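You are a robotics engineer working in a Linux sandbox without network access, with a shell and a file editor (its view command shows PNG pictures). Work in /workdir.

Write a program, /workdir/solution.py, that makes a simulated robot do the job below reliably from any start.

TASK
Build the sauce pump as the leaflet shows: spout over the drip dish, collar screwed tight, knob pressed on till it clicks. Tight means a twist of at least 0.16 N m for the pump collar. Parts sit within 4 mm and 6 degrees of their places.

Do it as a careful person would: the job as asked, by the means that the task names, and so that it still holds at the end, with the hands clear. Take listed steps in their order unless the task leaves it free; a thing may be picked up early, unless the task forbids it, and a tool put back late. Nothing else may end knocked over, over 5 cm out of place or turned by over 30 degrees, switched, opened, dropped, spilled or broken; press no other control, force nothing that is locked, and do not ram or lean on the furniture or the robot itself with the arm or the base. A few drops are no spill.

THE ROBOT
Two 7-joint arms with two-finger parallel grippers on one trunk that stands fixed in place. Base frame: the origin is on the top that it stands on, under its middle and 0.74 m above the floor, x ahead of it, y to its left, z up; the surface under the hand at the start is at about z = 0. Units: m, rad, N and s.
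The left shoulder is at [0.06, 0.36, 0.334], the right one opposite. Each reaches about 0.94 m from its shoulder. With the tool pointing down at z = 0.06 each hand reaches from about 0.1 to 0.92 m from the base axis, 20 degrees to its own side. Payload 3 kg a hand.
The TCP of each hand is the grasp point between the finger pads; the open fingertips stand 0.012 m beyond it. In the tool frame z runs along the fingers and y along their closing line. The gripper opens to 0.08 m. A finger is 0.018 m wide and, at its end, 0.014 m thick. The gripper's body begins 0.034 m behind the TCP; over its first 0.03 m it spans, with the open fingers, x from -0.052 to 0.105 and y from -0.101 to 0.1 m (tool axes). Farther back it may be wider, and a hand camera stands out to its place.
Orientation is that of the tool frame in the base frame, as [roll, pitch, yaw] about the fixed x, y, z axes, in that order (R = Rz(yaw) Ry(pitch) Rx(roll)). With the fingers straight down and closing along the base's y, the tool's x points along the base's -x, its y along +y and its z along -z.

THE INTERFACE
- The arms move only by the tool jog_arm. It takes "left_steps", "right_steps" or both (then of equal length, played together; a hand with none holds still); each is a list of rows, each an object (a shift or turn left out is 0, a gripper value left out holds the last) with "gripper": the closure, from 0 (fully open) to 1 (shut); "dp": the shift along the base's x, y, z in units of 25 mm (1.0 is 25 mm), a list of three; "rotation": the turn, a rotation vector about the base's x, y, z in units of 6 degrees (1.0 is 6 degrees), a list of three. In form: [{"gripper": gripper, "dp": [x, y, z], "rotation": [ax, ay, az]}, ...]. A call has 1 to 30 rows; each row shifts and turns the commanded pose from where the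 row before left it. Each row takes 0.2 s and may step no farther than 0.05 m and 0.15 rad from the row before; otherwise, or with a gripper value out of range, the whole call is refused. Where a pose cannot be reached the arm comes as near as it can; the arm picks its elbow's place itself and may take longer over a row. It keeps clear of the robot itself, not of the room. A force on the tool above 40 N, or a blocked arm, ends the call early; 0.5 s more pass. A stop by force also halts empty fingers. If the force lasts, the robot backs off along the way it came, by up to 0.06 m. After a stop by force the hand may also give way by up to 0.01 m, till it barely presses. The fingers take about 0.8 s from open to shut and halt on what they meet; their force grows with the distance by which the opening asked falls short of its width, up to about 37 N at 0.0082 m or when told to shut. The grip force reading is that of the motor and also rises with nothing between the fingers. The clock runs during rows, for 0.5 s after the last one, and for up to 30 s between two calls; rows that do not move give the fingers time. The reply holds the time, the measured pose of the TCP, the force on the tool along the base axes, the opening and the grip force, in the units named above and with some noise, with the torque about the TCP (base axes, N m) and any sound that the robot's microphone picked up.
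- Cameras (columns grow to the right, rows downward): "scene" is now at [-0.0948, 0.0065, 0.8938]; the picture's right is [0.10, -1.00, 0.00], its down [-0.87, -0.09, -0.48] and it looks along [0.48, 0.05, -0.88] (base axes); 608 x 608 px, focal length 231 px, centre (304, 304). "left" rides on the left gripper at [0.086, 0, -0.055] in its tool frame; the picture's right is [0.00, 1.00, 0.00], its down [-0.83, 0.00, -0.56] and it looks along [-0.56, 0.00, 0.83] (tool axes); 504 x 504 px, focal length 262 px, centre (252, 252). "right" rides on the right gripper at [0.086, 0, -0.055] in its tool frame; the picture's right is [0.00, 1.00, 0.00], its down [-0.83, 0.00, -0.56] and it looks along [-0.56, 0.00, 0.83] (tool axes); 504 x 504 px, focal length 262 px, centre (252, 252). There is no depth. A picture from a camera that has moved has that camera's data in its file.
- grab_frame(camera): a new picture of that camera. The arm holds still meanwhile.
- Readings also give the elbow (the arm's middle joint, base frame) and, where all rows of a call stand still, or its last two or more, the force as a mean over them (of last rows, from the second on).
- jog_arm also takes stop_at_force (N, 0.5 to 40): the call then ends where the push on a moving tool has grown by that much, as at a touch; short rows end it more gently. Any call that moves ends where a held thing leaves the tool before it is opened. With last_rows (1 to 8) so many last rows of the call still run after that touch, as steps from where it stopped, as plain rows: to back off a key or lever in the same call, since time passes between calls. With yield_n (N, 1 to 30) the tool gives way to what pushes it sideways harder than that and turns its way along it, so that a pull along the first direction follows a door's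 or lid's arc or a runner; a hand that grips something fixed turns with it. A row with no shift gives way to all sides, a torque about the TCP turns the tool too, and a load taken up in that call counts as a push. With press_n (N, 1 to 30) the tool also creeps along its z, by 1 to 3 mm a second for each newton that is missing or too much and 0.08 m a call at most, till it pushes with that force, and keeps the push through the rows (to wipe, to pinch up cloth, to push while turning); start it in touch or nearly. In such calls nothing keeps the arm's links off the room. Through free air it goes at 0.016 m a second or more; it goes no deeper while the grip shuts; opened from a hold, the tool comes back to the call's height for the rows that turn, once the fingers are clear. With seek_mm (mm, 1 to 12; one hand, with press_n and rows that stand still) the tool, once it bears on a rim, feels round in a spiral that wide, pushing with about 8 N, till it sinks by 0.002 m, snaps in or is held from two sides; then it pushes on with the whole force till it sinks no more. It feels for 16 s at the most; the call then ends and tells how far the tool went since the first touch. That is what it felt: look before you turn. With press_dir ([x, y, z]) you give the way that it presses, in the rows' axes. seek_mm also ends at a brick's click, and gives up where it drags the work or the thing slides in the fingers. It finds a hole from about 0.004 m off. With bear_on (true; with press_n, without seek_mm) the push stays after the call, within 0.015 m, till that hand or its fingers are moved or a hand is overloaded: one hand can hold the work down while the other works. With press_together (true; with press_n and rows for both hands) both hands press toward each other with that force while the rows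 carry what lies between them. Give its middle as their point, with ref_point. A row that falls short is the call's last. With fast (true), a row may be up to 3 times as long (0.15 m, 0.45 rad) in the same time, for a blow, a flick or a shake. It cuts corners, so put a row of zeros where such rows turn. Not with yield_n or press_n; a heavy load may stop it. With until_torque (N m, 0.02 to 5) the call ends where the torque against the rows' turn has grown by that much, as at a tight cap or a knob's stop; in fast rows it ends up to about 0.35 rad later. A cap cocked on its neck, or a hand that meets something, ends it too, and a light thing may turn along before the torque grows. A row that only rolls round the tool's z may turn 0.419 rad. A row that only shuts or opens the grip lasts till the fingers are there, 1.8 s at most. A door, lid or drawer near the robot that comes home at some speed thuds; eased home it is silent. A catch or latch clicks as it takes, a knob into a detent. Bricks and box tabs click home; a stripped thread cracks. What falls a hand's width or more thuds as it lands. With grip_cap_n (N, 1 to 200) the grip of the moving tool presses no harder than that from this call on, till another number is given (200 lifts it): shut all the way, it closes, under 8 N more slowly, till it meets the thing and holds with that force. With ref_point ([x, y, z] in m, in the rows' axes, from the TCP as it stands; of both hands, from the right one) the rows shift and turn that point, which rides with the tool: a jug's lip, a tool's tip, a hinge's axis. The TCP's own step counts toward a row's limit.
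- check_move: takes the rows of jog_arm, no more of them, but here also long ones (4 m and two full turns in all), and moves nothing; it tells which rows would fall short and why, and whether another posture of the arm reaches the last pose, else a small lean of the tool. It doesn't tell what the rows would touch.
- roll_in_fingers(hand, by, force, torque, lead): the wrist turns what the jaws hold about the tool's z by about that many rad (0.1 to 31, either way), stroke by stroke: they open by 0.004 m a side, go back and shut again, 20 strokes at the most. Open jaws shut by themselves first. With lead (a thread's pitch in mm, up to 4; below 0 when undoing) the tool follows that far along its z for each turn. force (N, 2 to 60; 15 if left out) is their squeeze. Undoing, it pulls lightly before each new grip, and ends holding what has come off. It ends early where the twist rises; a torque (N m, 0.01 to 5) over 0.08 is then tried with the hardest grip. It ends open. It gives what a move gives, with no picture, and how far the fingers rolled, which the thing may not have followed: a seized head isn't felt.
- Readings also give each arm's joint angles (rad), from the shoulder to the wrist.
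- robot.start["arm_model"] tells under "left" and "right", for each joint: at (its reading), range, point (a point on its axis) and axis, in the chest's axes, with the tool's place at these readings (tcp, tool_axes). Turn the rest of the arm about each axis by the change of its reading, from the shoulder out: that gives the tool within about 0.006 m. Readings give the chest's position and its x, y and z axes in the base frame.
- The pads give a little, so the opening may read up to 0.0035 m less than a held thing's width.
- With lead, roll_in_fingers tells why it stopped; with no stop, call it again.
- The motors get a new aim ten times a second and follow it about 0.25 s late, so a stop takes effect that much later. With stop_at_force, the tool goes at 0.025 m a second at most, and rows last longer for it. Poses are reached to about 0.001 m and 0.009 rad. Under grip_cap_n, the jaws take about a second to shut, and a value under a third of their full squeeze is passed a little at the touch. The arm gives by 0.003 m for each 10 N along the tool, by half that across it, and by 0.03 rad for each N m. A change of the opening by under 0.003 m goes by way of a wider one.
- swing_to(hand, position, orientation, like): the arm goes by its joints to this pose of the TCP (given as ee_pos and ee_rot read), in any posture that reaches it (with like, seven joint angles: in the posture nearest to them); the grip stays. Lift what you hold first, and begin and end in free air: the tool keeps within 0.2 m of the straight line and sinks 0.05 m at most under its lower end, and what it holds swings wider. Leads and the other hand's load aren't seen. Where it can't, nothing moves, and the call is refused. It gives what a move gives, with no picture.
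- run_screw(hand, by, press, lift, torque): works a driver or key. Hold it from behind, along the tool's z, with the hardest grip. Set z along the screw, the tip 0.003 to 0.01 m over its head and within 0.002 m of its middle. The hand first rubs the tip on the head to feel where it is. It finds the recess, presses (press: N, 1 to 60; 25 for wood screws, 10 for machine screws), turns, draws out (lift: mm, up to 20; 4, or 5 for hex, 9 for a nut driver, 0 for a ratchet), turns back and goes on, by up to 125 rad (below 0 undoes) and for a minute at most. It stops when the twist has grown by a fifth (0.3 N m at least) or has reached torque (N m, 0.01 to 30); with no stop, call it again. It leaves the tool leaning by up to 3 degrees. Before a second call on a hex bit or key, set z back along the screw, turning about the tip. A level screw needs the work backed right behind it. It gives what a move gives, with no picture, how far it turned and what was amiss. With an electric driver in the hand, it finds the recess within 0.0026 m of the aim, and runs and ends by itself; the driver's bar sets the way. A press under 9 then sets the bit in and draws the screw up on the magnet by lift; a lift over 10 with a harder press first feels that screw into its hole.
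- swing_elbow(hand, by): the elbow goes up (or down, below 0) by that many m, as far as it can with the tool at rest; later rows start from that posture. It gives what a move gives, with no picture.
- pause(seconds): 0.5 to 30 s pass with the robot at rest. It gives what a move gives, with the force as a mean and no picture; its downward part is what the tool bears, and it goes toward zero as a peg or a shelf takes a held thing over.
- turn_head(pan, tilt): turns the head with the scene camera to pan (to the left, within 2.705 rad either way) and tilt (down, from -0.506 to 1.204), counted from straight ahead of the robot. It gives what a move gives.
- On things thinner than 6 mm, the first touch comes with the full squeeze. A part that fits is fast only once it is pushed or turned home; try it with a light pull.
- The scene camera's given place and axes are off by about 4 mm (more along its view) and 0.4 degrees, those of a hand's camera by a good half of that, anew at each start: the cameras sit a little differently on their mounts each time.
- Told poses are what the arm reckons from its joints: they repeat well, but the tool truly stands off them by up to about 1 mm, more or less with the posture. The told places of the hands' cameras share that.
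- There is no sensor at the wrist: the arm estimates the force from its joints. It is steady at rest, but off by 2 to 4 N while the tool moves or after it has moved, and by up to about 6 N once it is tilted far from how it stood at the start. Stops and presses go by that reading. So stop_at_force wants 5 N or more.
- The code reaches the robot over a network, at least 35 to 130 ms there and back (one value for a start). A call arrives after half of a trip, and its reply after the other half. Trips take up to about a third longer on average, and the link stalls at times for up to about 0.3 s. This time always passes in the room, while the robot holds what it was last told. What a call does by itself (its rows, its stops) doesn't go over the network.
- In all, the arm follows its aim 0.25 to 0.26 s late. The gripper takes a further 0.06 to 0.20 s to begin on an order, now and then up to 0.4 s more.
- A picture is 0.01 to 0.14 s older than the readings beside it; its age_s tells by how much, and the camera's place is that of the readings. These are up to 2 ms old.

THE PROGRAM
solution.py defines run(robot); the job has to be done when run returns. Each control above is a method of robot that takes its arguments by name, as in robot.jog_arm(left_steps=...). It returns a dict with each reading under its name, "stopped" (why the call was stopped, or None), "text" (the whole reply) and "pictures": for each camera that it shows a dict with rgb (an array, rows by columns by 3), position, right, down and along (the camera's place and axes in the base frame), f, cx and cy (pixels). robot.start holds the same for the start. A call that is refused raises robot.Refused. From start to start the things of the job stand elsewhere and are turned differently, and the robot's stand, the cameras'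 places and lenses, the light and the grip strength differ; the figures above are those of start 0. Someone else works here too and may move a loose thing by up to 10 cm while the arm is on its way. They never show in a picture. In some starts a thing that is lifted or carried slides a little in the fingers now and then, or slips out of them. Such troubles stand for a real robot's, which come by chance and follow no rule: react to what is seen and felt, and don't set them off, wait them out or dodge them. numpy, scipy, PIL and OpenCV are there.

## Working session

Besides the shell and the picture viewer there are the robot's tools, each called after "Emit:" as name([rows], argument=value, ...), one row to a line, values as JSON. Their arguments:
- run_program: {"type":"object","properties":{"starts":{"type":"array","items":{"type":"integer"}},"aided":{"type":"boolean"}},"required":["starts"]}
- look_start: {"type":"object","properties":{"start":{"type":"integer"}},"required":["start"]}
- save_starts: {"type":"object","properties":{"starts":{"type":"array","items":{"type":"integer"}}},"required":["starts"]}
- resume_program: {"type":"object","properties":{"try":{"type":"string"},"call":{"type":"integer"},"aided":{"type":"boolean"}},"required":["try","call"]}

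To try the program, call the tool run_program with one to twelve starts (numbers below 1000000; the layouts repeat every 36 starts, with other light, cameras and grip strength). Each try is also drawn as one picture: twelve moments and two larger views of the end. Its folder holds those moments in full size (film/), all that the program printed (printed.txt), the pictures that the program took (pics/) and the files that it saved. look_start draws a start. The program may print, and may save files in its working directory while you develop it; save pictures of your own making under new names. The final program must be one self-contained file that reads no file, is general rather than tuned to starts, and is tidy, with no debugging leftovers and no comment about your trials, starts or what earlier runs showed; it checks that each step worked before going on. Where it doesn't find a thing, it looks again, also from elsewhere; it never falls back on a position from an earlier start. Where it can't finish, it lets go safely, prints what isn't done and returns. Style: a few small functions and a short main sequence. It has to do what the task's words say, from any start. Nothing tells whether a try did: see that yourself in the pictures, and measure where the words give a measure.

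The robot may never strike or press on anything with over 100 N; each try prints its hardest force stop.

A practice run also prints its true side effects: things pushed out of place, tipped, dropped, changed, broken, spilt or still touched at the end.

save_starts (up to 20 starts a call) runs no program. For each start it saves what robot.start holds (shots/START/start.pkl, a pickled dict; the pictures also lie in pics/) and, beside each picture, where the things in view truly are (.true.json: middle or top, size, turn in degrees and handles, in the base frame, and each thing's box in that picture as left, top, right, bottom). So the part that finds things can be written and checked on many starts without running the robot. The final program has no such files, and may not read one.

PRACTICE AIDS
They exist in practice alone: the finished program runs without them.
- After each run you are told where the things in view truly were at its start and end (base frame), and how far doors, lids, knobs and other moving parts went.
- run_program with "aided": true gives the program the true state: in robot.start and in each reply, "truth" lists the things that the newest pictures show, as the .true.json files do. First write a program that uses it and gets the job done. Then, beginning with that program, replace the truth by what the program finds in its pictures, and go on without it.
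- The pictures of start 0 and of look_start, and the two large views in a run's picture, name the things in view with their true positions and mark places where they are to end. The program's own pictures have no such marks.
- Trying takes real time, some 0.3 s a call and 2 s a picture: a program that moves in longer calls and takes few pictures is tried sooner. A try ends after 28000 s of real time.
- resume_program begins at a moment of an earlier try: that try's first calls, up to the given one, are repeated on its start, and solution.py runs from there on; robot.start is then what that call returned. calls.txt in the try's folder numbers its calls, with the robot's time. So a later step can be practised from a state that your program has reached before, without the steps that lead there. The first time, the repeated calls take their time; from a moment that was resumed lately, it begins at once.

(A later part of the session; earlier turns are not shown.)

Emit:
run_program(starts=[0,1,2])

```text
start 0: the program ran to its end; ended at 34 s after 22 calls; force stops 0; side effects: none; picture: runs/006_start0/film.png
truly, at the start (base frame, m): pump stand middle [0.277, 0.069, 0.05], turned -101.0 degrees; sauce jar middle [0.463, 0.425, 0.061], turned -96.0 degrees; pump body middle [0.271, 0.215, 0.03], turned 125.0 degrees; pump spring middle [0.436, 0.01, 0.038], turned -114.0 degrees; pump plunger middle [0.506, -0.274, 0.01], turned 85.0 degrees; pump collar middle [0.312, -0.297, 0.013], turned 84.0 degrees; pump knob middle [0.165, -0.099, 0.015], turned -46.0 degrees; pump leaflet middle [0.588, 0.108, 0.133], turned -85.0 degrees; pump parts board middle [0.332, -0.17, 0.014], turned -90.0 degrees; pump jar board middle [0.332, 0.29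, 0.024], turned -90.0 degrees
truly, at the end (base frame, m): pump stand middle [0.277, 0.069, 0.05], turned -101.0 degrees; sauce jar middle [0.463, 0.425, 0.061], turned -96.0 degrees; pump body middle [0.271, 0.215, 0.03], turned 125.0 degrees; valve ball middle [0.442, -0.071, 0.008], turned 179.0 degrees; pump spring middle [0.436, 0.01, 0.038], turned -114.0 degrees; pump plunger middle [0.506, -0.274, 0.01], turned 85.0 degrees; pump collar middle [0.312, -0.297, 0.013], turned 84.0 degrees; pump knob middle [0.165, -0.099, 0.015], turned -46.0 degrees
left [ 0.18 -0.58  0.11  2.4   0.06  1.32  0.26] [ 0. -0. -0.  0. -0. -0.  0.] 1.8 2.1 None
right [ 0.19 -0.55  0.15  2.38  0.08  1.31  0.3 ] [ 0.01 -0.   -0.01  0.   -0.   -0.    0.01] 3.7 4.0 None
right [-0.7 -0.5  0.   2.1  0.   1.5  0. ] [ 0.02  0.   -0.02 -0.   -0.01  0.    0.  ] 6.1 6.3 None
left [-0.28 -0.77  0.36  2.88  0.6   0.95  1.75] [ 0.01  0.   -0.01  0.   -0.01 -0.    0.01] 9.0 9.8 None
left [ 0.17 -0.29  0.71  2.51  0.46  0.8   1.95] [-0.01 -0.    0.   -0.    0.01  0.   -0.01] 11.5 13.5 None
left [ 0.25 -0.41  0.24  2.62  0.32  1.42  0.32] [ 0.01 -0.   -0.01  0.   -0.   -0.    0.  ] 15.4 18.7 None
left [ 0.24 -0.76 -0.15  2.92 -0.4   1.1  -1.06] [-0.01  0.    0.02 -0.    0.01 -0.   -0.01] 18.2 22.4 None
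left [-0.7 -0.5  0.   2.1  0.   1.5  0. ] [ 0.02  0.   -0.02 -0.   -0.01  0.    0.01] 20.6 26.2 None
right [-0.28 -0.77  0.36  2.88  0.6   0.95  1.75] [ 0.01  0.   -0.01 -0.   -0.   -0.    0.  ] 23.8 29.4 None
right [ 0.17 -0.29  0.71  2.51  0.46  0.8   1.95] [-0. -0.  0. -0. -0.  0.  0.] 25.5 32.7 None
right [ 0.25 -0.41  0.24  2.62  0.32  1.42  0.32] [ 0.01  0.   -0.01 -0.   -0.   -0.    0.01] 28.6 37.1 None
right [ 0.24 -0.76 -0.15  2.92 -0.4   1.1  -1.06] [-0.01 -0.    0.01  0.    0.01 -0.01 -0.01] 31.4 40.7 None
right [-0.7 -0.5  0.   2.1  0.   1.5  0. ] [ 0.02 -0.   -0.02  0.   -0.    0.    0.01] 33.9 44.4 None

start 1: the program ran to its end; ended at 31 s after 22 calls; force stops 0; side effects: none; picture: runs/006_start1/film.png
truly, at the start (base frame, m): pump stand middle [0.333, 0.063, 0.05], turned -91.0 degrees; sauce jar middle [0.286, 0.367, 0.066], turned 164.0 degrees; pump body middle [0.227, 0.206, 0.028], turned -80.0 degrees; valve ball middle [0.458, -0.064, 0.008], turned -149.0 degrees; pump spring middle [0.159, -0.228, 0.038], turned 80.0 degrees; pump plunger middle [0.308, -0.046, 0.052], turned 59.0 degrees; pump collar middle [0.44, -0.146, 0.015], turned 17.0 degrees; pump knob middle [0.21, -0.17, 0.015], turned -46.0 degrees; pump leaflet middle [0.59, 0.034, 0.133], turned -92.0 degrees; pump jar board middle [0.347, 0.293, 0.024], turned -91.0 degrees; pump parts board middle [0.332, -0.17, 0.014], turned -90.0 degrees; press base middle [0.432, -0.49, 0.051], turned -90.0 degrees
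truly, at the end (base frame, m): pump stand middle [0.333, 0.063, 0.05], turned -91.0 degrees; sauce jar middle [0.286, 0.367, 0.066], turned 164.0 degrees; pump body middle [0.227, 0.206, 0.028], turned -80.0 degrees; pump spring middle [0.159, -0.228, 0.038], turned 80.0 degrees; pump plunger middle [0.308, -0.046, 0.052], turned 59.0 degrees; pump collar middle [0.44, -0.146, 0.015], turned 17.0 degrees; pump knob middle [0.21, -0.17, 0.015], turned -46.0 degrees
left [ 0.34 -0.48  0.13  2.32  0.06  1.3   0.44] [ 0.  0. -0.  0. -0. -0.  0.] 1.5 1.5 None
right [ 0.19 -0.57  0.12  2.39  0.06  1.32  0.28] [ 0. -0. -0.  0. -0. -0.  0.] 2.8 2.9 None
right [-0.7 -0.5  0.   2.1  0.   1.5  0. ] [ 0.02  0.   -0.02  0.   -0.01 -0.    0.01] 5.2 5.3 None
left [-0.28 -0.77  0.36  2.88  0.6   0.95  1.75] [ 0.01 -0.   -0.01  0.    0.   -0.    0.  ] 7.7 8.7 None
left [ 0.17 -0.29  0.71  2.51  0.46  0.8   1.95] [-0.    0.    0.   -0.   -0.    0.    0.01] 9.5 11.7 None
left [ 0.25 -0.41  0.24  2.62  0.32  1.42  0.32] [ 0.01 -0.   -0.01  0.   -0.   -0.    0.  ] 12.6 15.5 None
left [ 0.24 -0.76 -0.15  2.91 -0.4   1.1  -1.06] [-0.01 -0.    0.01  0.    0.01 -0.   -0.01] 15.3 19.7 None
left [-0.7 -0.5  0.   2.1  0.   1.5  0. ] [ 0.02 -0.   -0.02  0.   -0.   -0.    0.01] 17.7 23.3 None
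right [-0.28 -0.77  0.36  2.88  0.6   0.95  1.75] [ 0. -0. -0.  0. -0. -0.  0.] 20.8 27.1 None
right [ 0.17 -0.29  0.71  2.51  0.46  0.8   1.95] [ 0.    0.   -0.    0.   -0.   -0.    0.01] 22.4 29.9 None
right [ 0.25 -0.41  0.24  2.62  0.32  1.42  0.32] [ 0.02  0.   -0.02 -0.   -0.   -0.    0.01] 25.5 34.2 None
right [ 0.24 -0.76 -0.15  2.91 -0.4   1.1  -1.06] [-0.01  0.    0.01  0.    0.01  0.   -0.01] 28.2 38.2 None
right [-0.7 -0.5  0.   2.1  0.   1.5  0. ] [ 0.02  0.   -0.02 -0.   -0.    0.    0.01] 30.6 41.4 None

start 2: the program ran to its end; ended at 31 s after 22 calls; force stops 0; side effects: none; picture: runs/006_start2/film.png
truly, at the start (base frame, m): pump stand middle [0.324, 0.063, 0.05], turned -83.0 degrees; sauce jar middle [0.44, 0.37, 0.066], turned -75.0 degrees; pump body middle [0.269, 0.247, 0.033], turned 94.0 degrees; pump spring middle [0.172, -0.22, 0.038], turned 169.0 degrees; pump plunger middle [0.324, -0.094, 0.06], turned 18.0 degrees; pump collar middle [0.395, -0.088, 0.017], turned -151.0 degrees; pump knob middle [0.496, -0.22, 0.015], turned 60.0 degrees; pump leaflet middle [0.603, 0.04, 0.133], turned -94.0 degrees; pump jar board middle [0.347, 0.288, 0.024], turned -92.0 degrees; press base middle [0.432, -0.49, 0.051], turned -90.0 degrees; pump parts board middle [0.332, -0.17, 0.014], turned -90.0 degrees
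truly, at the end (base frame, m): pump stand middle [0.324, 0.063, 0.05], turned -83.0 degrees; sauce jar middle [0.44, 0.37, 0.066], turned -75.0 degrees; pump body middle [0.269, 0.247, 0.033], turned 94.0 degrees; valve ball middle [0.19, -0.013, 0.008], turned 67.0 degrees; pump spring middle [0.172, -0.22, 0.038], turned 169.0 degrees; pump plunger middle [0.324, -0.094, 0.06], turned 18.0 degrees; pump collar middle [0.395, -0.088, 0.017], turned -151.0 degrees; pump knob middle [0.496, -0.22, 0.015], turned 60.0 degrees
left [ 0.17 -0.57  0.13  2.39  0.07  1.32  0.26] [ 0.01 -0.   -0.    0.   -0.   -0.    0.  ] 1.3 1.3 None
right [ 0.13 -0.59  0.12  2.41  0.07  1.32  0.21] [ 0.01 -0.   -0.01  0.   -0.   -0.    0.  ] 3.2 3.2 None
right [-0.7 -0.5  0.   2.1  0.   1.5  0. ] [ 0.02  0.   -0.02  0.   -0.01  0.    0.01] 5.4 5.5 None
left [-0.28 -0.78  0.36  2.88  0.6   0.95  1.75] [ 0.01  0.   -0.01  0.   -0.01 -0.    0.01] 8.2 9.0 None
left [ 0.17 -0.29  0.71  2.51  0.46  0.8   1.95] [ 0.  0. -0.  0.  0. -0.  0.] 9.9 12.1 None
left [ 0.25 -0.41  0.24  2.62  0.32  1.42  0.32] [ 0.02  0.   -0.02  0.   -0.01 -0.    0.  ] 12.9 16.1 None
left [ 0.24 -0.76 -0.15  2.92 -0.4   1.1  -1.06] [-0.01  0.    0.01  0.    0.01 -0.01 -0.01] 15.6 20.4 None
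left [-0.7 -0.5  0.   2.1  0.   1.5  0. ] [ 0.03 -0.   -0.02  0.   -0.01 -0.    0.01] 17.9 23.8 None
right [-0.28 -0.78  0.36  2.88  0.6   0.95  1.75] [ 0.01  0.01 -0.01 -0.   -0.01 -0.    0.  ] 21.0 26.9 None
right [ 0.17 -0.29  0.71  2.51  0.46  0.8   1.95] [-0.    0.    0.01 -0.   -0.01  0.    0.01] 22.6 30.2 None
right [ 0.25 -0.41  0.24  2.62  0.32  1.42  0.32] [ 0.01  0.   -0.01 -0.   -0.    0.    0.  ] 25.6 34.5 None
right [ 0.24 -0.76 -0.15  2.92 -0.4   1.1  -1.06] [-0.01  0.    0.01 -0.    0.01 -0.   -0.01] 28.3 37.9 None
right [-0.7 -0.5  0.   2.1  0.   1.5  0. ] [ 0.02 -0.   -0.02  0.   -0.01 -0.    0.01] 30.6 41.6 None
```

```bash
cd /workdir; ls runs
```

```text
002_start1
004_start7
005_start2
006_start0
006_start1
006_start2
```

```bash
cd /workdir; python3 -c "
import pickle,cv2,numpy as np
o=pickle.load(open('runs/006_start1/survey.pkl','rb'))
I=[c['rgb'][::-1,::-1,::-1] for h,c,_ in o[1:9]]
cv2.imwrite('v/a.png',np.vstack([np.hstack(I[:4]),np.hstack(I[4:])]))
"; sed -i "s/^        print(h,np.round(q,2).*$//" e3.py; cat src/geo.py src/kin0.py e3.py > solution.py
```

```text
(no output)
```

View /workdir/v/a.png

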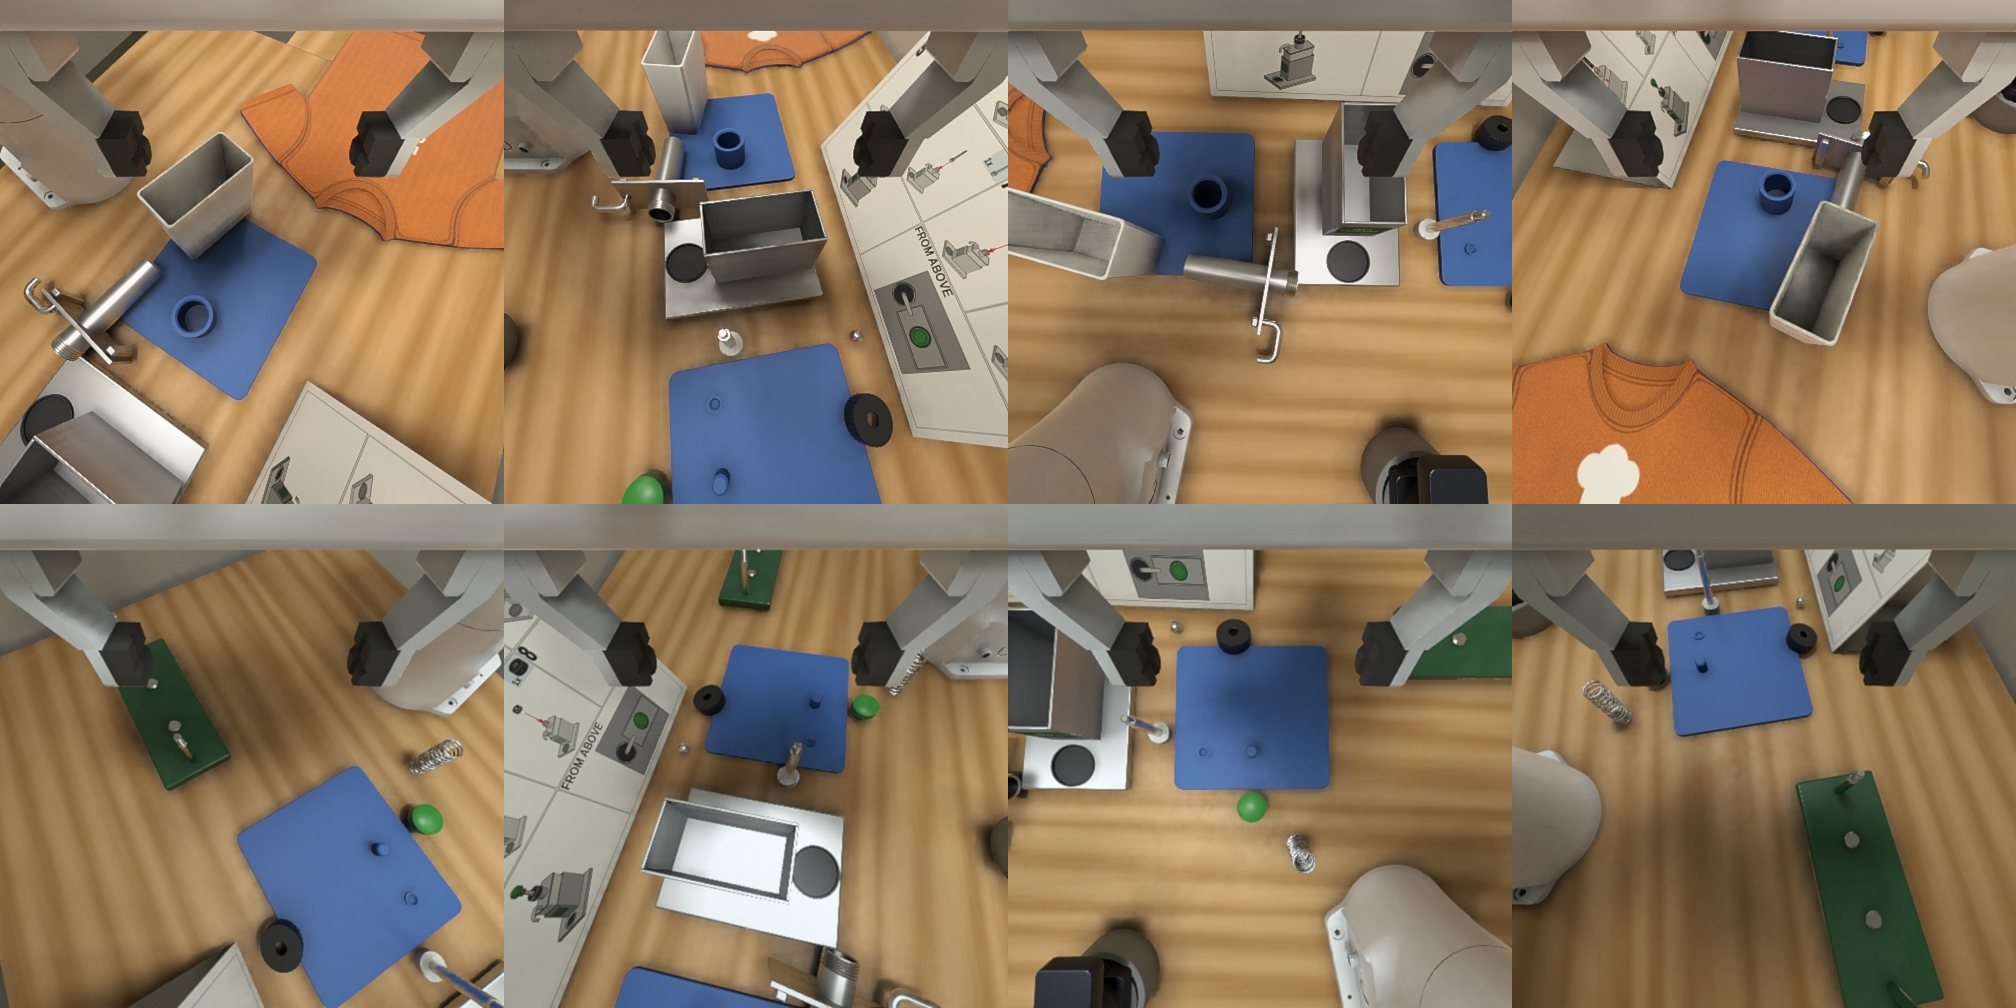

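Emit:
run_program(starts=[3,4,5,6,7,8,9,10,11,12,13,14], aided=true)

```text
start 3: the program ran to its end; ended at 33 s after 22 calls; force stops 0; side effects: none; picture: runs/007_start3/film.png
truly, at the start (base frame, m): pump stand middle [0.242, 0.005, 0.05], turned -105.0 degrees; sauce jar middle [0.234, 0.213, 0.066], turned 167.0 degrees; pump body middle [0.429, 0.086, 0.025], turned 171.0 degrees; valve ball middle [0.336, -0.329, 0.016], turned 81.0 degrees; pump spring middle [0.414, -0.049, 0.038], turned -135.0 degrees; pump plunger middle [0.345, -0.228, 0.06], turned -99.0 degrees; pump collar middle [0.167, -0.167, 0.009], turned 76.0 degrees; pump knob middle [0.421, -0.139, 0.023], turned 25.0 degrees; pump leaflet middle [0.592, 0.01, 0.133], turned -90.0 degrees; pump parts board middle [0.342, -0.226, 0.014], turned -92.0 degrees; pump jar board middle [0.332, 0.24, 0.024], turned -90.0 degrees; press base middle [0.432, -0.54, 0.051], turned -90.0 degrees
truly, at the end (base frame, m): pump stand middle [0.242, 0.005, 0.05], turned -105.0 degrees; sauce jar middle [0.234, 0.213, 0.066], turned 167.0 degrees; pump body middle [0.429, 0.086, 0.025], turned 171.0 degrees; pump spring middle [0.414, -0.049, 0.038], turned -135.0 degrees; pump plunger middle [0.345, -0.228, 0.06], turned -99.0 degrees; pump collar middle [0.167, -0.167, 0.009], turned 76.0 degrees; pump knob middle [0.421, -0.139, 0.023], turned 25.0 degrees

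start 4: the program ran to its end; ended at 31 s after 22 calls; force stops 0; side effects: none; picture: runs/007_start4/film.png
truly, at the start (base frame, m): pump stand middle [0.322, 0.06, 0.05], turned -90.0 degrees; sauce jar middle [0.29, 0.361, 0.066], turned -163.0 degrees; pump body middle [0.403, 0.245, 0.033], turned -81.0 degrees; valve ball middle [0.451, 0.04, 0.008], turned 169.0 degrees; pump spring middle [0.208, -0.254, 0.038], turned -50.0 degrees; pump plunger middle [0.385, -0.333, 0.052], turned -95.0 degrees; pump collar middle [0.211, -0.195, 0.013], turned 6.0 degrees; pump knob middle [0.285, -0.084, 0.023], turned 66.0 degrees; pump leaflet middle [0.593, 0.078, 0.133], turned -90.0 degrees; pump jar board middle [0.332, 0.29, 0.024], turned -90.0 degrees; press base middle [0.432, -0.49, 0.051], turned -90.0 degrees; pump parts board middle [0.332, -0.17, 0.014], turned -90.0 degrees
truly, at the end (base frame, m): pump stand middle [0.322, 0.06, 0.05], turned -90.0 degrees; sauce jar middle [0.29, 0.361, 0.066], turned -163.0 degrees; pump body middle [0.403, 0.245, 0.033], turned -81.0 degrees; valve ball middle [0.451, 0.04, 0.008], turned 169.0 degrees; pump spring middle [0.208, -0.254, 0.038], turned -50.0 degrees; pump plunger middle [0.385, -0.333, 0.052], turned -95.0 degrees; pump collar middle [0.211, -0.195, 0.013], turned 6.0 degrees; pump knob middle [0.285, -0.084, 0.023], turned 66.0 degrees

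start 5: the program ran to its end; ended at 32 s after 22 calls; force stops 0; side effects: none; picture: runs/007_start5/film.png
truly, at the start (base frame, m): pump stand middle [0.311, 0.071, 0.05], turned 79.0 degrees; sauce jar middle [0.232, 0.366, 0.066], turned 164.0 degrees; pump body middle [0.261, 0.24, 0.078], turned -90.0 degrees; pump spring middle [0.426, -0.249, 0.038], turned -51.0 degrees; pump plunger middle [0.158, -0.23, 0.052], turned 63.0 degrees; pump collar middle [0.177, -0.145, 0.016], turned -99.0 degrees; pump knob middle [0.346, -0.304, 0.015], turned 18.0 degrees; pump leaflet middle [0.555, 0.074, 0.133], turned -90.0 degrees; pump parts board middle [0.282, -0.17, 0.014], turned -90.0 degrees; press base middle [0.382, -0.49, 0.051], turned -90.0 degrees; pump jar board middle [0.282, 0.29, 0.024], turned -90.0 degrees
truly, at the end (base frame, m): pump stand middle [0.311, 0.071, 0.05], turned 79.0 degrees; sauce jar middle [0.232, 0.366, 0.066], turned 164.0 degrees; pump body middle [0.261, 0.24, 0.078], turned -90.0 degrees; valve ball middle [0.169, 0.037, 0.008], turned 167.0 degrees; pump spring middle [0.426, -0.249, 0.038], turned -51.0 degrees; pump plunger middle [0.158, -0.23, 0.052], turned 63.0 degrees; pump collar middle [0.177, -0.145, 0.016], turned -99.0 degrees; pump knob middle [0.346, -0.304, 0.015], turned 18.0 degrees

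start 6: the program ran to its end; ended at 34 s after 22 calls; force stops 0; side effects: none; picture: runs/007_start6/film.png
truly, at the start (base frame, m): pump stand middle [0.322, 0.06, 0.05], turned -90.0 degrees; sauce jar middle [0.28, 0.366, 0.066], turned 109.0 degrees; pump body middle [0.266, 0.242, 0.032], turned 79.0 degrees; pump spring middle [0.336, -0.042, 0.038], turned 74.0 degrees; pump plunger middle [0.397, -0.152, 0.06], turned -159.0 degrees; pump collar middle [0.248, -0.298, 0.009], turned -48.0 degrees; pump knob middle [0.21, -0.209, 0.015], turned 113.0 degrees; pump leaflet middle [0.601, -0.035, 0.133], turned -90.0 degrees; pump parts board middle [0.332, -0.17, 0.014], turned -90.0 degrees; pump jar board middle [0.348, 0.291, 0.024], turned -93.0 degrees; press base middle [0.432, -0.49, 0.051], turned -90.0 degrees
truly, at the end (base frame, m): pump stand middle [0.322, 0.06, 0.05], turned -90.0 degrees; sauce jar middle [0.28, 0.366, 0.066], turned 109.0 degrees; pump body middle [0.266, 0.242, 0.032], turned 79.0 degrees; valve ball middle [0.244, -0.035, 0.008], turned 164.0 degrees; pump spring middle [0.336, -0.042, 0.038], turned 74.0 degrees; pump plunger middle [0.397, -0.152, 0.06], turned -159.0 degrees; pump collar middle [0.248, -0.298, 0.009], turned -48.0 degrees; pump knob middle [0.21, -0.209, 0.015], turned 113.0 degrees

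start 7: the program ran to its end; ended at 31 s after 22 calls; force stops 0; side effects: none; picture: runs/007_start7/film.png
truly, at the start (base frame, m): pump stand middle [0.313, 0.085, 0.05], turned -88.0 degrees; sauce jar middle [0.409, 0.386, 0.066], turned 88.0 degrees; pump body middle [0.311, 0.24, 0.078], turned -90.0 degrees; valve ball middle [0.399, -0.032, 0.008], turned -126.0 degrees; pump spring middle [0.411, -0.126, 0.046], turned 99.0 degrees; pump plunger middle [0.181, -0.273, 0.052], turned 146.0 degrees; pump collar middle [0.137, -0.205, 0.009], turned -14.0 degrees; pump knob middle [0.37, -0.204, 0.023], turned -59.0 degrees; pump leaflet middle [0.592, 0.115, 0.133], turned -93.0 degrees; pump jar board middle [0.332, 0.29, 0.024], turned -90.0 degrees; pump parts board middle [0.351, -0.195, 0.014], turned -95.0 degrees; press base middle [0.432, -0.49, 0.051], turned -90.0 degrees
truly, at the end (base frame, m): pump stand middle [0.313, 0.085, 0.05], turned -88.0 degrees; sauce jar middle [0.409, 0.386, 0.066], turned 88.0 degrees; pump body middle [0.311, 0.24, 0.078], turned -90.0 degrees; pump spring middle [0.411, -0.126, 0.046], turned 99.0 degrees; pump plunger middle [0.181, -0.273, 0.052], turned 146.0 degrees; pump collar middle [0.137, -0.205, 0.009], turned -14.0 degrees; pump knob middle [0.37, -0.204, 0.023], turned -59.0 degrees

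start 8: the program ran to its end; ended at 29 s after 22 calls; force stops 0; side effects: none; picture: runs/007_start8/film.png
truly, at the start (base frame, m): pump stand middle [0.329, -0.049, 0.05], turned -89.0 degrees; sauce jar middle [0.382, 0.284, 0.066], turned -91.0 degrees; pump body middle [0.371, 0.157, 0.033], turned -37.0 degrees; pump spring middle [0.452, -0.347, 0.038], turned 47.0 degrees; pump plunger middle [0.21, -0.325, 0.052], turned -50.0 degrees; pump collar middle [0.212, -0.204, 0.013], turned -144.0 degrees; pump knob middle [0.4, -0.152, 0.016], turned 161.0 degrees; pump leaflet middle [0.61, -0.024, 0.133], turned -92.0 degrees; press base middle [0.432, -0.59, 0.051], turned -90.0 degrees; pump parts board middle [0.332, -0.27, 0.014], turned -90.0 degrees; pump jar board middle [0.332, 0.19, 0.024], turned -90.0 degrees
truly, at the end (base frame, m): pump stand middle [0.329, -0.049, 0.05], turned -89.0 degrees; sauce jar middle [0.382, 0.284, 0.066], turned -91.0 degrees; pump body middle [0.371, 0.157, 0.033], turned -37.0 degrees; valve ball middle [0.192, -0.09, 0.008], turned 52.0 degrees; pump spring middle [0.452, -0.347, 0.038], turned 47.0 degrees; pump plunger middle [0.21, -0.325, 0.052], turned -50.0 degrees; pump collar middle [0.212, -0.204, 0.013], turned -144.0 degrees; pump knob middle [0.4, -0.152, 0.016], turned 161.0 degrees

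start 9: the program ran to its end; ended at 31 s after 22 calls; force stops 0; side effects: none; picture: runs/007_start9/film.png
truly, at the start (base frame, m): pump stand middle [0.322, -0.04, 0.05], turned -90.0 degrees; sauce jar middle [0.301, 0.322, 0.062], turned 92.0 degrees; pump body middle [0.264, 0.142, 0.034], turned 110.0 degrees; pump spring middle [0.218, -0.261, 0.038], turned 35.0 degrees; pump plunger middle [0.334, -0.367, 0.06], turned 101.0 degrees; pump collar middle [0.424, -0.275, 0.017], turned -171.0 degrees; pump knob middle [0.393, -0.451, 0.015], turned -79.0 degrees; pump leaflet middle [0.589, -0.107, 0.133], turned -89.0 degrees; press base middle [0.432, -0.59, 0.051], turned -90.0 degrees; pump jar board middle [0.329, 0.19, 0.024], turned -91.0 degrees; pump parts board middle [0.332, -0.27, 0.014], turned -90.0 degrees
truly, at the end (base frame, m): pump stand middle [0.322, -0.04, 0.05], turned -90.0 degrees; sauce jar middle [0.301, 0.322, 0.062], turned 92.0 degrees; pump body middle [0.264, 0.142, 0.034], turned 110.0 degrees; valve ball middle [0.187, -0.085, 0.008], turned -2.0 degrees; pump spring middle [0.218, -0.261, 0.038], turned 35.0 degrees; pump plunger middle [0.334, -0.367, 0.06], turned 101.0 degrees; pump collar middle [0.424, -0.275, 0.017], turned -171.0 degrees; pump knob middle [0.393, -0.451, 0.015], turned -79.0 degrees

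start 10: the program ran to its end; ended at 31 s after 22 calls; force stops 0; side effects: none; picture: runs/007_start10/film.png
truly, at the start (base frame, m): pump stand middle [0.201, 0.022, 0.05], turned 101.0 degrees; sauce jar middle [0.237, 0.36, 0.064], turned 65.0 degrees; pump body middle [0.261, 0.19, 0.078], turned -90.0 degrees; pump spring middle [0.401, -0.369, 0.012], turned -171.0 degrees; pump plunger middle [0.298, -0.316, 0.06], turned 72.0 degrees; pump collar middle [0.36, -0.036, 0.009], turned 6.0 degrees; pump knob middle [0.382, -0.103, 0.016], turned 139.0 degrees; pump leaflet middle [0.557, -0.044, 0.133], turned -93.0 degrees; pump parts board middle [0.282, -0.22, 0.014], turned -90.0 degrees
truly, at the end (base frame, m): pump stand middle [0.201, 0.022, 0.05], turned 101.0 degrees; sauce jar middle [0.237, 0.36, 0.064], turned 65.0 degrees; pump body middle [0.261, 0.19, 0.078], turned -90.0 degrees; pump spring middle [0.401, -0.369, 0.012], turned -171.0 degrees; pump plunger middle [0.298, -0.316, 0.06], turned 72.0 degrees; pump collar middle [0.36, -0.036, 0.009], turned 6.0 degrees; pump knob middle [0.382, -0.103, 0.016], turned 139.0 degrees

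start 11: the program ran to its end; ended at 31 s after 22 calls; force stops 2, the hardest at 40 N; side effects: none; picture: runs/007_start11/film.png
truly, at the start (base frame, m): pump stand middle [0.326, 0.141, 0.05], turned -92.0 degrees; sauce jar middle [0.311, 0.464, 0.066], turned 107.0 degrees; pump body middle [0.356, 0.305, 0.028], turned -96.0 degrees; pump spring middle [0.218, -0.199, 0.038], turned 157.0 degrees; pump plunger middle [0.148, -0.009, 0.052], turned 45.0 degrees; pump collar middle [0.316, 0.002, 0.017], turned -45.0 degrees; pump knob middle [0.455, 0.023, 0.015], turned 104.0 degrees; pump leaflet middle [0.596, 0.202, 0.133], turned -89.0 degrees; pump jar board middle [0.338, 0.391, 0.024], turned -98.0 degrees; pump parts board middle [0.332, -0.07, 0.014], turned -90.0 degrees
truly, at the end (base frame, m): pump stand middle [0.326, 0.141, 0.05], turned -92.0 degrees; sauce jar middle [0.311, 0.464, 0.066], turned 107.0 degrees; pump body middle [0.356, 0.305, 0.028], turned -96.0 degrees; valve ball middle [0.242, 0.03, 0.016], turned 42.0 degrees; pump spring middle [0.218, -0.199, 0.038], turned 157.0 degrees; pump plunger middle [0.148, -0.009, 0.052], turned 45.0 degrees; pump collar middle [0.316, 0.002, 0.017], turned -45.0 degrees; pump knob middle [0.455, 0.023, 0.015], turned 104.0 degrees

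start 12: the program ran to its end; ended at 32 s after 22 calls; force stops 0; side effects: none; picture: runs/007_start12/film.png
truly, at the start (base frame, m): pump stand middle [0.249, 0.077, 0.05], turned 88.0 degrees; sauce jar middle [0.203, 0.428, 0.066], turned 167.0 degrees; pump body middle [0.371, 0.228, 0.031], turned 133.0 degrees; pump spring middle [0.317, -0.273, 0.038], turned 77.0 degrees; pump plunger middle [0.425, -0.177, 0.052], turned -29.0 degrees; pump collar middle [0.165, -0.075, 0.014], turned -94.0 degrees; pump knob middle [0.289, -0.13, 0.023], turned -178.0 degrees; pump leaflet middle [0.548, 0.096, 0.133], turned -91.0 degrees; press base middle [0.382, -0.44, 0.051], turned -90.0 degrees; pump jar board middle [0.282, 0.34, 0.024], turned -90.0 degrees
truly, at the end (base frame, m): pump stand middle [0.249, 0.077, 0.05], turned 88.0 degrees; sauce jar middle [0.203, 0.428, 0.066], turned 167.0 degrees; pump body middle [0.371, 0.228, 0.031], turned 133.0 degrees; pump spring middle [0.317, -0.273, 0.038], turned 77.0 degrees; pump plunger middle [0.425, -0.177, 0.052], turned -29.0 degrees; pump collar middle [0.165, -0.075, 0.014], turned -94.0 degrees; pump knob middle [0.289, -0.13, 0.023], turned -178.0 degrees

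start 13: the program ran to its end; ended at 30 s after 22 calls; force stops 0; side effects: none; picture: runs/007_start13/film.png
truly, at the start (base frame, m): pump stand middle [0.349, -0.019, 0.05], turned 91.0 degrees; sauce jar middle [0.377, 0.259, 0.066], turned -114.0 degrees; pump body middle [0.266, 0.152, 0.028], turned -84.0 degrees; pump spring middle [0.47, -0.228, 0.012], turned 94.0 degrees; pump plunger middle [0.429, -0.158, 0.06], turned -90.0 degrees; pump collar middle [0.365, -0.34, 0.014], turned 127.0 degrees; pump knob middle [0.33, -0.186, 0.023], turned -54.0 degrees; pump leaflet middle [0.605, 0.082, 0.133], turned -90.0 degrees; pump parts board middle [0.332, -0.22, 0.014], turned -90.0 degrees; press base middle [0.432, -0.54, 0.051], turned -90.0 degrees; pump jar board middle [0.332, 0.24, 0.024], turned -90.0 degrees
truly, at the end (base frame, m): pump stand middle [0.349, -0.019, 0.05], turned 91.0 degrees; sauce jar middle [0.377, 0.259, 0.066], turned -114.0 degrees; pump body middle [0.266, 0.152, 0.028], turned -84.0 degrees; pump spring middle [0.47, -0.228, 0.012], turned 94.0 degrees; pump plunger middle [0.429, -0.158, 0.06], turned -90.0 degrees; pump collar middle [0.365, -0.34, 0.014], turned 127.0 degrees; pump knob middle [0.33, -0.186, 0.023], turned -54.0 degrees

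start 14: the program ran to its end; ended at 32 s after 22 calls; force stops 2, the hardest at 47 N; side effects: none; picture: runs/007_start14/film.png
truly, at the start (base frame, m): pump stand middle [0.304, 0.156, 0.05], turned -85.0 degrees; sauce jar middle [0.245, 0.418, 0.066], turned -79.0 degrees; pump body middle [0.262, 0.306, 0.03], turned -22.0 degrees; pump spring middle [0.218, -0.193, 0.038], turned 131.0 degrees; pump plunger middle [0.272, -0.251, 0.01], turned -2.0 degrees; pump collar middle [0.413, 0.009, 0.017], turned -132.0 degrees; pump knob middle [0.332, -0.247, 0.015], turned 10.0 degrees; pump leaflet middle [0.604, 0.113, 0.133], turned -87.0 degrees; pump jar board middle [0.332, 0.391, 0.024], turned -90.0 degrees; pump parts board middle [0.332, -0.07, 0.014], turned -90.0 degrees
truly, at the end (base frame, m): pump stand middle [0.304, 0.156, 0.05], turned -85.0 degrees; sauce jar middle [0.245, 0.418, 0.066], turned -79.0 degrees; pump body middle [0.262, 0.306, 0.03], turned -22.0 degrees; pump spring middle [0.218, -0.193, 0.038], turned 131.0 degrees; pump plunger middle [0.272, -0.251, 0.01], turned -2.0 degrees; pump collar middle [0.413, 0.009, 0.017], turned -132.0 degrees; pump knob middle [0.332, -0.247, 0.015], turned 10.0 degrees
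```

Emit:
run_program(starts=[15,16,17,18,19,20,21,22,23,24,25,26], aided=true)

```text
start 15: the program ran to its end; ended at 35 s after 22 calls; force stops 0; side effects: none; picture: runs/008_start15/film.png
truly, at the start (base frame, m): pump stand middle [0.322, 0.026, 0.05], turned 93.0 degrees; sauce jar middle [0.296, 0.42, 0.062], turned -72.0 degrees; pump body middle [0.319, 0.269, 0.033], turned 90.0 degrees; pump spring middle [0.359, 0.136, 0.038], turned -50.0 degrees; pump plunger middle [0.473, -0.233, 0.052], turned 60.0 degrees; pump collar middle [0.44, -0.088, 0.015], turned 99.0 degrees; pump knob middle [0.27, -0.086, 0.023], turned 170.0 degrees; pump leaflet middle [0.618, 0.053, 0.133], turned -89.0 degrees; pump parts board middle [0.332, -0.17, 0.014], turned -90.0 degrees; pump jar board middle [0.345, 0.286, 0.024], turned -87.0 degrees
truly, at the end (base frame, m): pump stand middle [0.322, 0.026, 0.05], turned 93.0 degrees; sauce jar middle [0.296, 0.42, 0.062], turned -72.0 degrees; pump body middle [0.319, 0.269, 0.033], turned 90.0 degrees; pump spring middle [0.359, 0.136, 0.038], turned -50.0 degrees; pump plunger middle [0.473, -0.233, 0.052], turned 60.0 degrees; pump collar middle [0.44, -0.088, 0.015], turned 99.0 degrees; pump knob middle [0.27, -0.086, 0.023], turned 170.0 degrees

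start 16: the program ran to its end; ended at 31 s after 22 calls; force stops 0; side effects: none; picture: runs/008_start16/film.png
truly, at the start (base frame, m): pump stand middle [0.336, 0.107, 0.05], turned -91.0 degrees; sauce jar middle [0.269, 0.458, 0.064], turned 54.0 degrees; pump body middle [0.283, 0.268, 0.03], turned 115.0 degrees; pump spring middle [0.395, -0.15, 0.046], turned -95.0 degrees; pump plunger middle [0.337, -0.29, 0.052], turned 20.0 degrees; pump collar middle [0.157, -0.097, 0.009], turned 18.0 degrees; pump knob middle [0.351, -0.002, 0.016], turned -31.0 degrees; pump leaflet middle [0.582, 0.04, 0.133], turned -95.0 degrees; pump parts board middle [0.332, -0.12, 0.014], turned -90.0 degrees; pump jar board middle [0.332, 0.34, 0.024], turned -90.0 degrees
truly, at the end (base frame, m): pump stand middle [0.336, 0.107, 0.05], turned -91.0 degrees; sauce jar middle [0.269, 0.458, 0.064], turned 54.0 degrees; pump body middle [0.283, 0.268, 0.03], turned 115.0 degrees; pump spring middle [0.395, -0.15, 0.046], turned -95.0 degrees; pump plunger middle [0.337, -0.29, 0.052], turned 20.0 degrees; pump collar middle [0.157, -0.097, 0.009], turned 18.0 degrees; pump knob middle [0.351, -0.002, 0.016], turned -31.0 degrees

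start 17: the program ran to its end; ended at 30 s after 22 calls; force stops 0; side effects: none; picture: runs/008_start17/film.png
truly, at the start (base frame, m): pump stand middle [0.316, 0.095, 0.05], turned 90.0 degrees; sauce jar middle [0.363, 0.349, 0.066], turned 177.0 degrees; pump body middle [0.163, 0.205, 0.03], turned 67.0 degrees; pump spring middle [0.289, -0.305, 0.038], turned 147.0 degrees; pump plunger middle [0.166, -0.014, 0.052], turned 108.0 degrees; pump collar middle [0.38, -0.315, 0.009], turned 172.0 degrees; pump knob middle [0.053, -0.22, 0.015], turned 33.0 degrees; pump leaflet middle [0.562, 0.135, 0.133], turned -88.0 degrees; press base middle [0.382, -0.49, 0.051], turned -90.0 degrees; pump jar board middle [0.282, 0.29, 0.024], turned -90.0 degrees; pump parts board middle [0.282, -0.17, 0.014], turned -90.0 degrees
truly, at the end (base frame, m): pump stand middle [0.316, 0.095, 0.05], turned 90.0 degrees; sauce jar middle [0.363, 0.349, 0.066], turned 177.0 degrees; pump body middle [0.163, 0.205, 0.03], turned 67.0 degrees; pump spring middle [0.289, -0.305, 0.038], turned 147.0 degrees; pump plunger middle [0.166, -0.014, 0.052], turned 108.0 degrees; pump collar middle [0.38, -0.315, 0.009], turned 172.0 degrees; pump knob middle [0.053, -0.22, 0.015], turned 33.0 degrees

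start 18: the program ran to its end; ended at 31 s after 22 calls; force stops 0; side effects: none; picture: runs/008_start18/film.png
truly, at the start (base frame, m): pump stand middle [0.286, 0.026, 0.05], turned -92.0 degrees; sauce jar middle [0.294, 0.372, 0.066], turned -171.0 degrees; pump body middle [0.311, 0.24, 0.078], turned -90.0 degrees; pump spring middle [0.358, -0.146, 0.046], turned -93.0 degrees; pump plunger middle [0.485, -0.114, 0.033], turned 121.0 degrees; pump collar middle [0.212, -0.267, 0.013], turned 163.0 degrees; pump knob middle [0.332, -0.281, 0.023], turned -109.0 degrees; press base middle [0.432, -0.49, 0.051], turned -90.0 degrees; pump leaflet middle [0.603, -0.039, 0.133], turned -90.0 degrees; pump parts board middle [0.332, -0.192, 0.014], turned -90.0 degrees; pump jar board middle [0.332, 0.29, 0.024], turned -90.0 degrees
truly, at the end (base frame, m): pump stand middle [0.286, 0.026, 0.05], turned -92.0 degrees; sauce jar middle [0.294, 0.372, 0.066], turned -171.0 degrees; pump body middle [0.311, 0.24, 0.078], turned -90.0 degrees; pump spring middle [0.358, -0.146, 0.046], turned -93.0 degrees; pump plunger middle [0.485, -0.114, 0.033], turned 121.0 degrees; pump collar middle [0.212, -0.267, 0.013], turned 163.0 degrees; pump knob middle [0.332, -0.281, 0.023], turned -109.0 degrees

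start 19: the program ran to its end; ended at 31 s after 22 calls; force stops 2, the hardest at 47 N; side effects: none; picture: runs/008_start19/film.png
truly, at the start (base frame, m): pump stand middle [0.318, 0.167, 0.05], turned -100.0 degrees; sauce jar middle [0.368, 0.474, 0.066], turned 171.0 degrees; pump body middle [0.269, 0.446, 0.032], turned -101.0 degrees; pump spring middle [0.366, -0.155, 0.046], turned -43.0 degrees; pump plunger middle [0.31, -0.259, 0.052], turned 11.0 degrees; pump collar middle [0.082, -0.124, 0.009], turned -108.0 degrees; pump knob middle [0.345, 0.032, 0.023], turned 178.0 degrees; pump leaflet middle [0.588, 0.264, 0.133], turned -90.0 degrees; pump jar board middle [0.332, 0.39, 0.024], turned -90.0 degrees; pump parts board middle [0.332, -0.07, 0.014], turned -90.0 degrees
truly, at the end (base frame, m): pump stand middle [0.318, 0.167, 0.05], turned -100.0 degrees; sauce jar middle [0.368, 0.474, 0.066], turned 171.0 degrees; pump body middle [0.269, 0.446, 0.032], turned -101.0 degrees; valve ball middle [0.152, -0.094, 0.008], turned -148.0 degrees; pump spring middle [0.366, -0.155, 0.046], turned -43.0 degrees; pump plunger middle [0.31, -0.259, 0.052], turned 11.0 degrees; pump collar middle [0.082, -0.124, 0.009], turned -108.0 degrees; pump knob middle [0.345, 0.032, 0.023], turned 178.0 degrees

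start 20: the program ran to its end; ended at 32 s after 22 calls; force stops 0; side effects: none; picture: runs/008_start20/film.png
truly, at the start (base frame, m): pump stand middle [0.261, 0.059, 0.05], turned 84.0 degrees; sauce jar middle [0.328, 0.363, 0.066], turned -159.0 degrees; pump body middle [0.261, 0.24, 0.078], turned -90.0 degrees; pump spring middle [0.144, -0.074, 0.012], turned 90.0 degrees; pump plunger middle [0.165, -0.282, 0.052], turned 13.0 degrees; pump collar middle [0.424, -0.192, 0.009], turned -73.0 degrees; pump knob middle [0.309, -0.18, 0.023], turned -147.0 degrees; pump leaflet middle [0.553, 0.154, 0.133], turned -93.0 degrees; pump jar board middle [0.282, 0.29, 0.024], turned -90.0 degrees
truly, at the end (base frame, m): pump stand middle [0.261, 0.059, 0.05], turned 84.0 degrees; sauce jar middle [0.328, 0.363, 0.066], turned -159.0 degrees; pump body middle [0.261, 0.24, 0.078], turned -90.0 degrees; valve ball middle [0.395, -0.128, 0.008], turned 45.0 degrees; pump spring middle [0.144, -0.074, 0.012], turned 90.0 degrees; pump plunger middle [0.165, -0.282, 0.052], turned 13.0 degrees; pump collar middle [0.424, -0.192, 0.009], turned -73.0 degrees; pump knob middle [0.309, -0.18, 0.023], turned -147.0 degrees

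start 21: the program ran to its end; ended at 29 s after 22 calls; force stops 0; side effects: none; picture: runs/008_start21/film.png
truly, at the start (base frame, m): pump stand middle [0.362, -0.035, 0.05], turned 85.0 degrees; sauce jar middle [0.349, 0.31, 0.064], turned 51.0 degrees; pump body middle [0.401, 0.125, 0.031], turned -113.0 degrees; pump spring middle [0.413, -0.425, 0.012], turned -180.0 degrees; pump plunger middle [0.404, -0.176, 0.06], turned 78.0 degrees; pump collar middle [0.424, -0.254, 0.017], turned 79.0 degrees; pump knob middle [0.486, -0.322, 0.015], turned 16.0 degrees; pump leaflet middle [0.611, 0.006, 0.133], turned -92.0 degrees; press base middle [0.432, -0.59, 0.051], turned -90.0 degrees; pump parts board middle [0.332, -0.27, 0.014], turned -90.0 degrees; pump jar board middle [0.332, 0.19, 0.024], turned -90.0 degrees
truly, at the end (base frame, m): pump stand middle [0.362, -0.035, 0.05], turned 85.0 degrees; sauce jar middle [0.349, 0.31, 0.064], turned 51.0 degrees; pump body middle [0.401, 0.125, 0.031], turned -113.0 degrees; pump spring middle [0.413, -0.425, 0.012], turned -180.0 degrees; pump plunger middle [0.404, -0.176, 0.06], turned 78.0 degrees; pump collar middle [0.424, -0.254, 0.017], turned 79.0 degrees; pump knob middle [0.486, -0.322, 0.015], turned 16.0 degrees

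start 22: the program ran to its end; ended at 32 s after 22 calls; force stops 0; side effects: none; picture: runs/008_start22/film.png
truly, at the start (base frame, m): pump stand middle [0.307, 0.089, 0.05], turned -94.0 degrees; sauce jar middle [0.253, 0.399, 0.066], turned 35.0 degrees; pump body middle [0.261, 0.29, 0.078], turned -90.0 degrees; pump spring middle [0.177, -0.267, 0.038], turned 134.0 degrees; pump plunger middle [0.421, -0.132, 0.052], turned 12.0 degrees; pump collar middle [0.392, -0.06, 0.015], turned -36.0 degrees; pump knob middle [0.047, -0.079, 0.015], turned 71.0 degrees; pump leaflet middle [0.562, 0.093, 0.133], turned -91.0 degrees; pump parts board middle [0.282, -0.12, 0.014], turned -90.0 degrees; pump jar board middle [0.282, 0.34, 0.024], turned -90.0 degrees; press base middle [0.382, -0.44, 0.051], turned -90.0 degrees
truly, at the end (base frame, m): pump stand middle [0.307, 0.089, 0.05], turned -94.0 degrees; sauce jar middle [0.253, 0.399, 0.066], turned 35.0 degrees; pump body middle [0.261, 0.29, 0.078], turned -90.0 degrees; valve ball middle [0.4, 0.21, 0.008], turned 12.0 degrees; pump spring middle [0.177, -0.267, 0.038], turned 134.0 degrees; pump plunger middle [0.421, -0.132, 0.052], turned 12.0 degrees; pump collar middle [0.392, -0.06, 0.015], turned -36.0 degrees; pump knob middle [0.047, -0.079, 0.015], turned 71.0 degrees

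start 23: the program ran to its end; ended at 31 s after 22 calls; force stops 0; side effects: none; picture: runs/008_start23/film.png
truly, at the start (base frame, m): pump stand middle [0.322, 0.06, 0.05], turned -90.0 degrees; sauce jar middle [0.344, 0.375, 0.066], turned -117.0 degrees; pump body middle [0.248, 0.212, 0.028], turned -96.0 degrees; pump spring middle [0.184, -0.089, 0.012], turned 85.0 degrees; pump plunger middle [0.465, 0.029, 0.052], turned 102.0 degrees; pump collar middle [0.333, -0.183, 0.017], turned 130.0 degrees; pump knob middle [0.409, -0.321, 0.015], turned 78.0 degrees; pump leaflet middle [0.606, 0.128, 0.133], turned -87.0 degrees; pump jar board middle [0.332, 0.29, 0.024], turned -90.0 degrees; press base middle [0.432, -0.49, 0.051], turned -90.0 degrees; pump parts board middle [0.332, -0.17, 0.014], turned -90.0 degrees
truly, at the end (base frame, m): pump stand middle [0.322, 0.06, 0.05], turned -90.0 degrees; sauce jar middle [0.344, 0.375, 0.066], turned -117.0 degrees; pump body middle [0.248, 0.212, 0.028], turned -96.0 degrees; pump spring middle [0.184, -0.089, 0.012], turned 85.0 degrees; pump plunger middle [0.465, 0.029, 0.052], turned 102.0 degrees; pump collar middle [0.333, -0.183, 0.017], turned 130.0 degrees; pump knob middle [0.409, -0.321, 0.015], turned 78.0 degrees

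start 24: the program ran to its end; ended at 31 s after 22 calls; force stops 0; side effects: none; picture: runs/008_start24/film.png
truly, at the start (base frame, m): pump stand middle [0.265, 0.013, 0.05], turned -108.0 degrees; sauce jar middle [0.382, 0.306, 0.066], turned 29.0 degrees; pump body middle [0.311, 0.19, 0.078], turned -90.0 degrees; pump spring middle [0.331, -0.4, 0.038], turned -178.0 degrees; pump plunger middle [0.371, -0.391, 0.01], turned -4.0 degrees; pump collar middle [0.442, -0.057, 0.009], turned -167.0 degrees; pump knob middle [0.162, -0.138, 0.015], turned -23.0 degrees; pump leaflet middle [0.588, -0.09, 0.133], turned -91.0 degrees; press base middle [0.432, -0.54, 0.051], turned -90.0 degrees; pump jar board middle [0.332, 0.24, 0.024], turned -90.0 degrees; pump parts board middle [0.332, -0.22, 0.014], turned -90.0 degrees
truly, at the end (base frame, m): pump stand middle [0.265, 0.013, 0.05], turned -108.0 degrees; sauce jar middle [0.382, 0.306, 0.066], turned 29.0 degrees; pump body middle [0.311, 0.19, 0.078], turned -90.0 degrees; pump spring middle [0.331, -0.4, 0.038], turned -178.0 degrees; pump plunger middle [0.371, -0.391, 0.01], turned -4.0 degrees; pump collar middle [0.442, -0.057, 0.009], turned -167.0 degrees; pump knob middle [0.162, -0.138, 0.015], turned -23.0 degrees

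start 25: the program ran to its end; ended at 33 s after 22 calls; force stops 0; side effects: none; picture: runs/008_start25/film.png
truly, at the start (base frame, m): pump stand middle [0.254, 0.072, 0.05], turned 90.0 degrees; sauce jar middle [0.281, 0.341, 0.066], turned -123.0 degrees; pump body middle [0.311, 0.24, 0.078], turned -90.0 degrees; valve ball middle [0.417, 0.124, 0.008], turned -179.0 degrees; pump spring middle [0.46, -0.152, 0.038], turned -77.0 degrees; pump plunger middle [0.456, -0.222, 0.052], turned 118.0 degrees; pump collar middle [0.343, -0.14, 0.017], turned -173.0 degrees; pump knob middle [0.167, -0.148, 0.015], turned -22.0 degrees; pump leaflet middle [0.595, 0.07, 0.133], turned -90.0 degrees; pump jar board middle [0.332, 0.29, 0.024], turned -90.0 degrees; pump parts board middle [0.332, -0.17, 0.014], turned -90.0 degrees
truly, at the end (base frame, m): pump stand middle [0.254, 0.072, 0.05], turned 90.0 degrees; sauce jar middle [0.281, 0.341, 0.066], turned -123.0 degrees; pump body middle [0.311, 0.24, 0.078], turned -90.0 degrees; pump spring middle [0.46, -0.152, 0.038], turned -77.0 degrees; pump plunger middle [0.456, -0.222, 0.052], turned 118.0 degrees; pump collar middle [0.343, -0.14, 0.017], turned -173.0 degrees; pump knob middle [0.167, -0.148, 0.015], turned -22.0 degrees

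start 26: the program ran to its end; ended at 31 s after 22 calls; force stops 0; side effects: none; picture: runs/008_start26/film.png
truly, at the start (base frame, m): pump stand middle [0.206, 0.049, 0.05], turned -93.0 degrees; sauce jar middle [0.301, 0.405, 0.065], turned -53.0 degrees; pump body middle [0.252, 0.217, 0.078], turned -58.0 degrees; pump spring middle [0.386, -0.219, 0.038], turned 25.0 degrees; pump plunger middle [0.215, -0.175, 0.06], turned 36.0 degrees; pump collar middle [0.277, -0.07, 0.017], turned 170.0 degrees; pump knob middle [0.108, -0.168, 0.015], turned -156.0 degrees; pump leaflet middle [0.513, 0.06, 0.133], turned -92.0 degrees; pump jar board middle [0.232, 0.29, 0.024], turned -90.0 degrees; pump parts board middle [0.232, -0.17, 0.014], turned -90.0 degrees
truly, at the end (base frame, m): pump stand middle [0.206, 0.049, 0.05], turned -93.0 degrees; sauce jar middle [0.301, 0.405, 0.065], turned -53.0 degrees; pump body middle [0.252, 0.217, 0.078], turned -58.0 degrees; valve ball middle [0.341, 0.087, 0.008], turned 64.0 degrees; pump spring middle [0.386, -0.219, 0.038], turned 25.0 degrees; pump plunger middle [0.215, -0.175, 0.06], turned 36.0 degrees; pump collar middle [0.277, -0.07, 0.017], turned 170.0 degrees; pump knob middle [0.108, -0.168, 0.015], turned -156.0 degrees
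```

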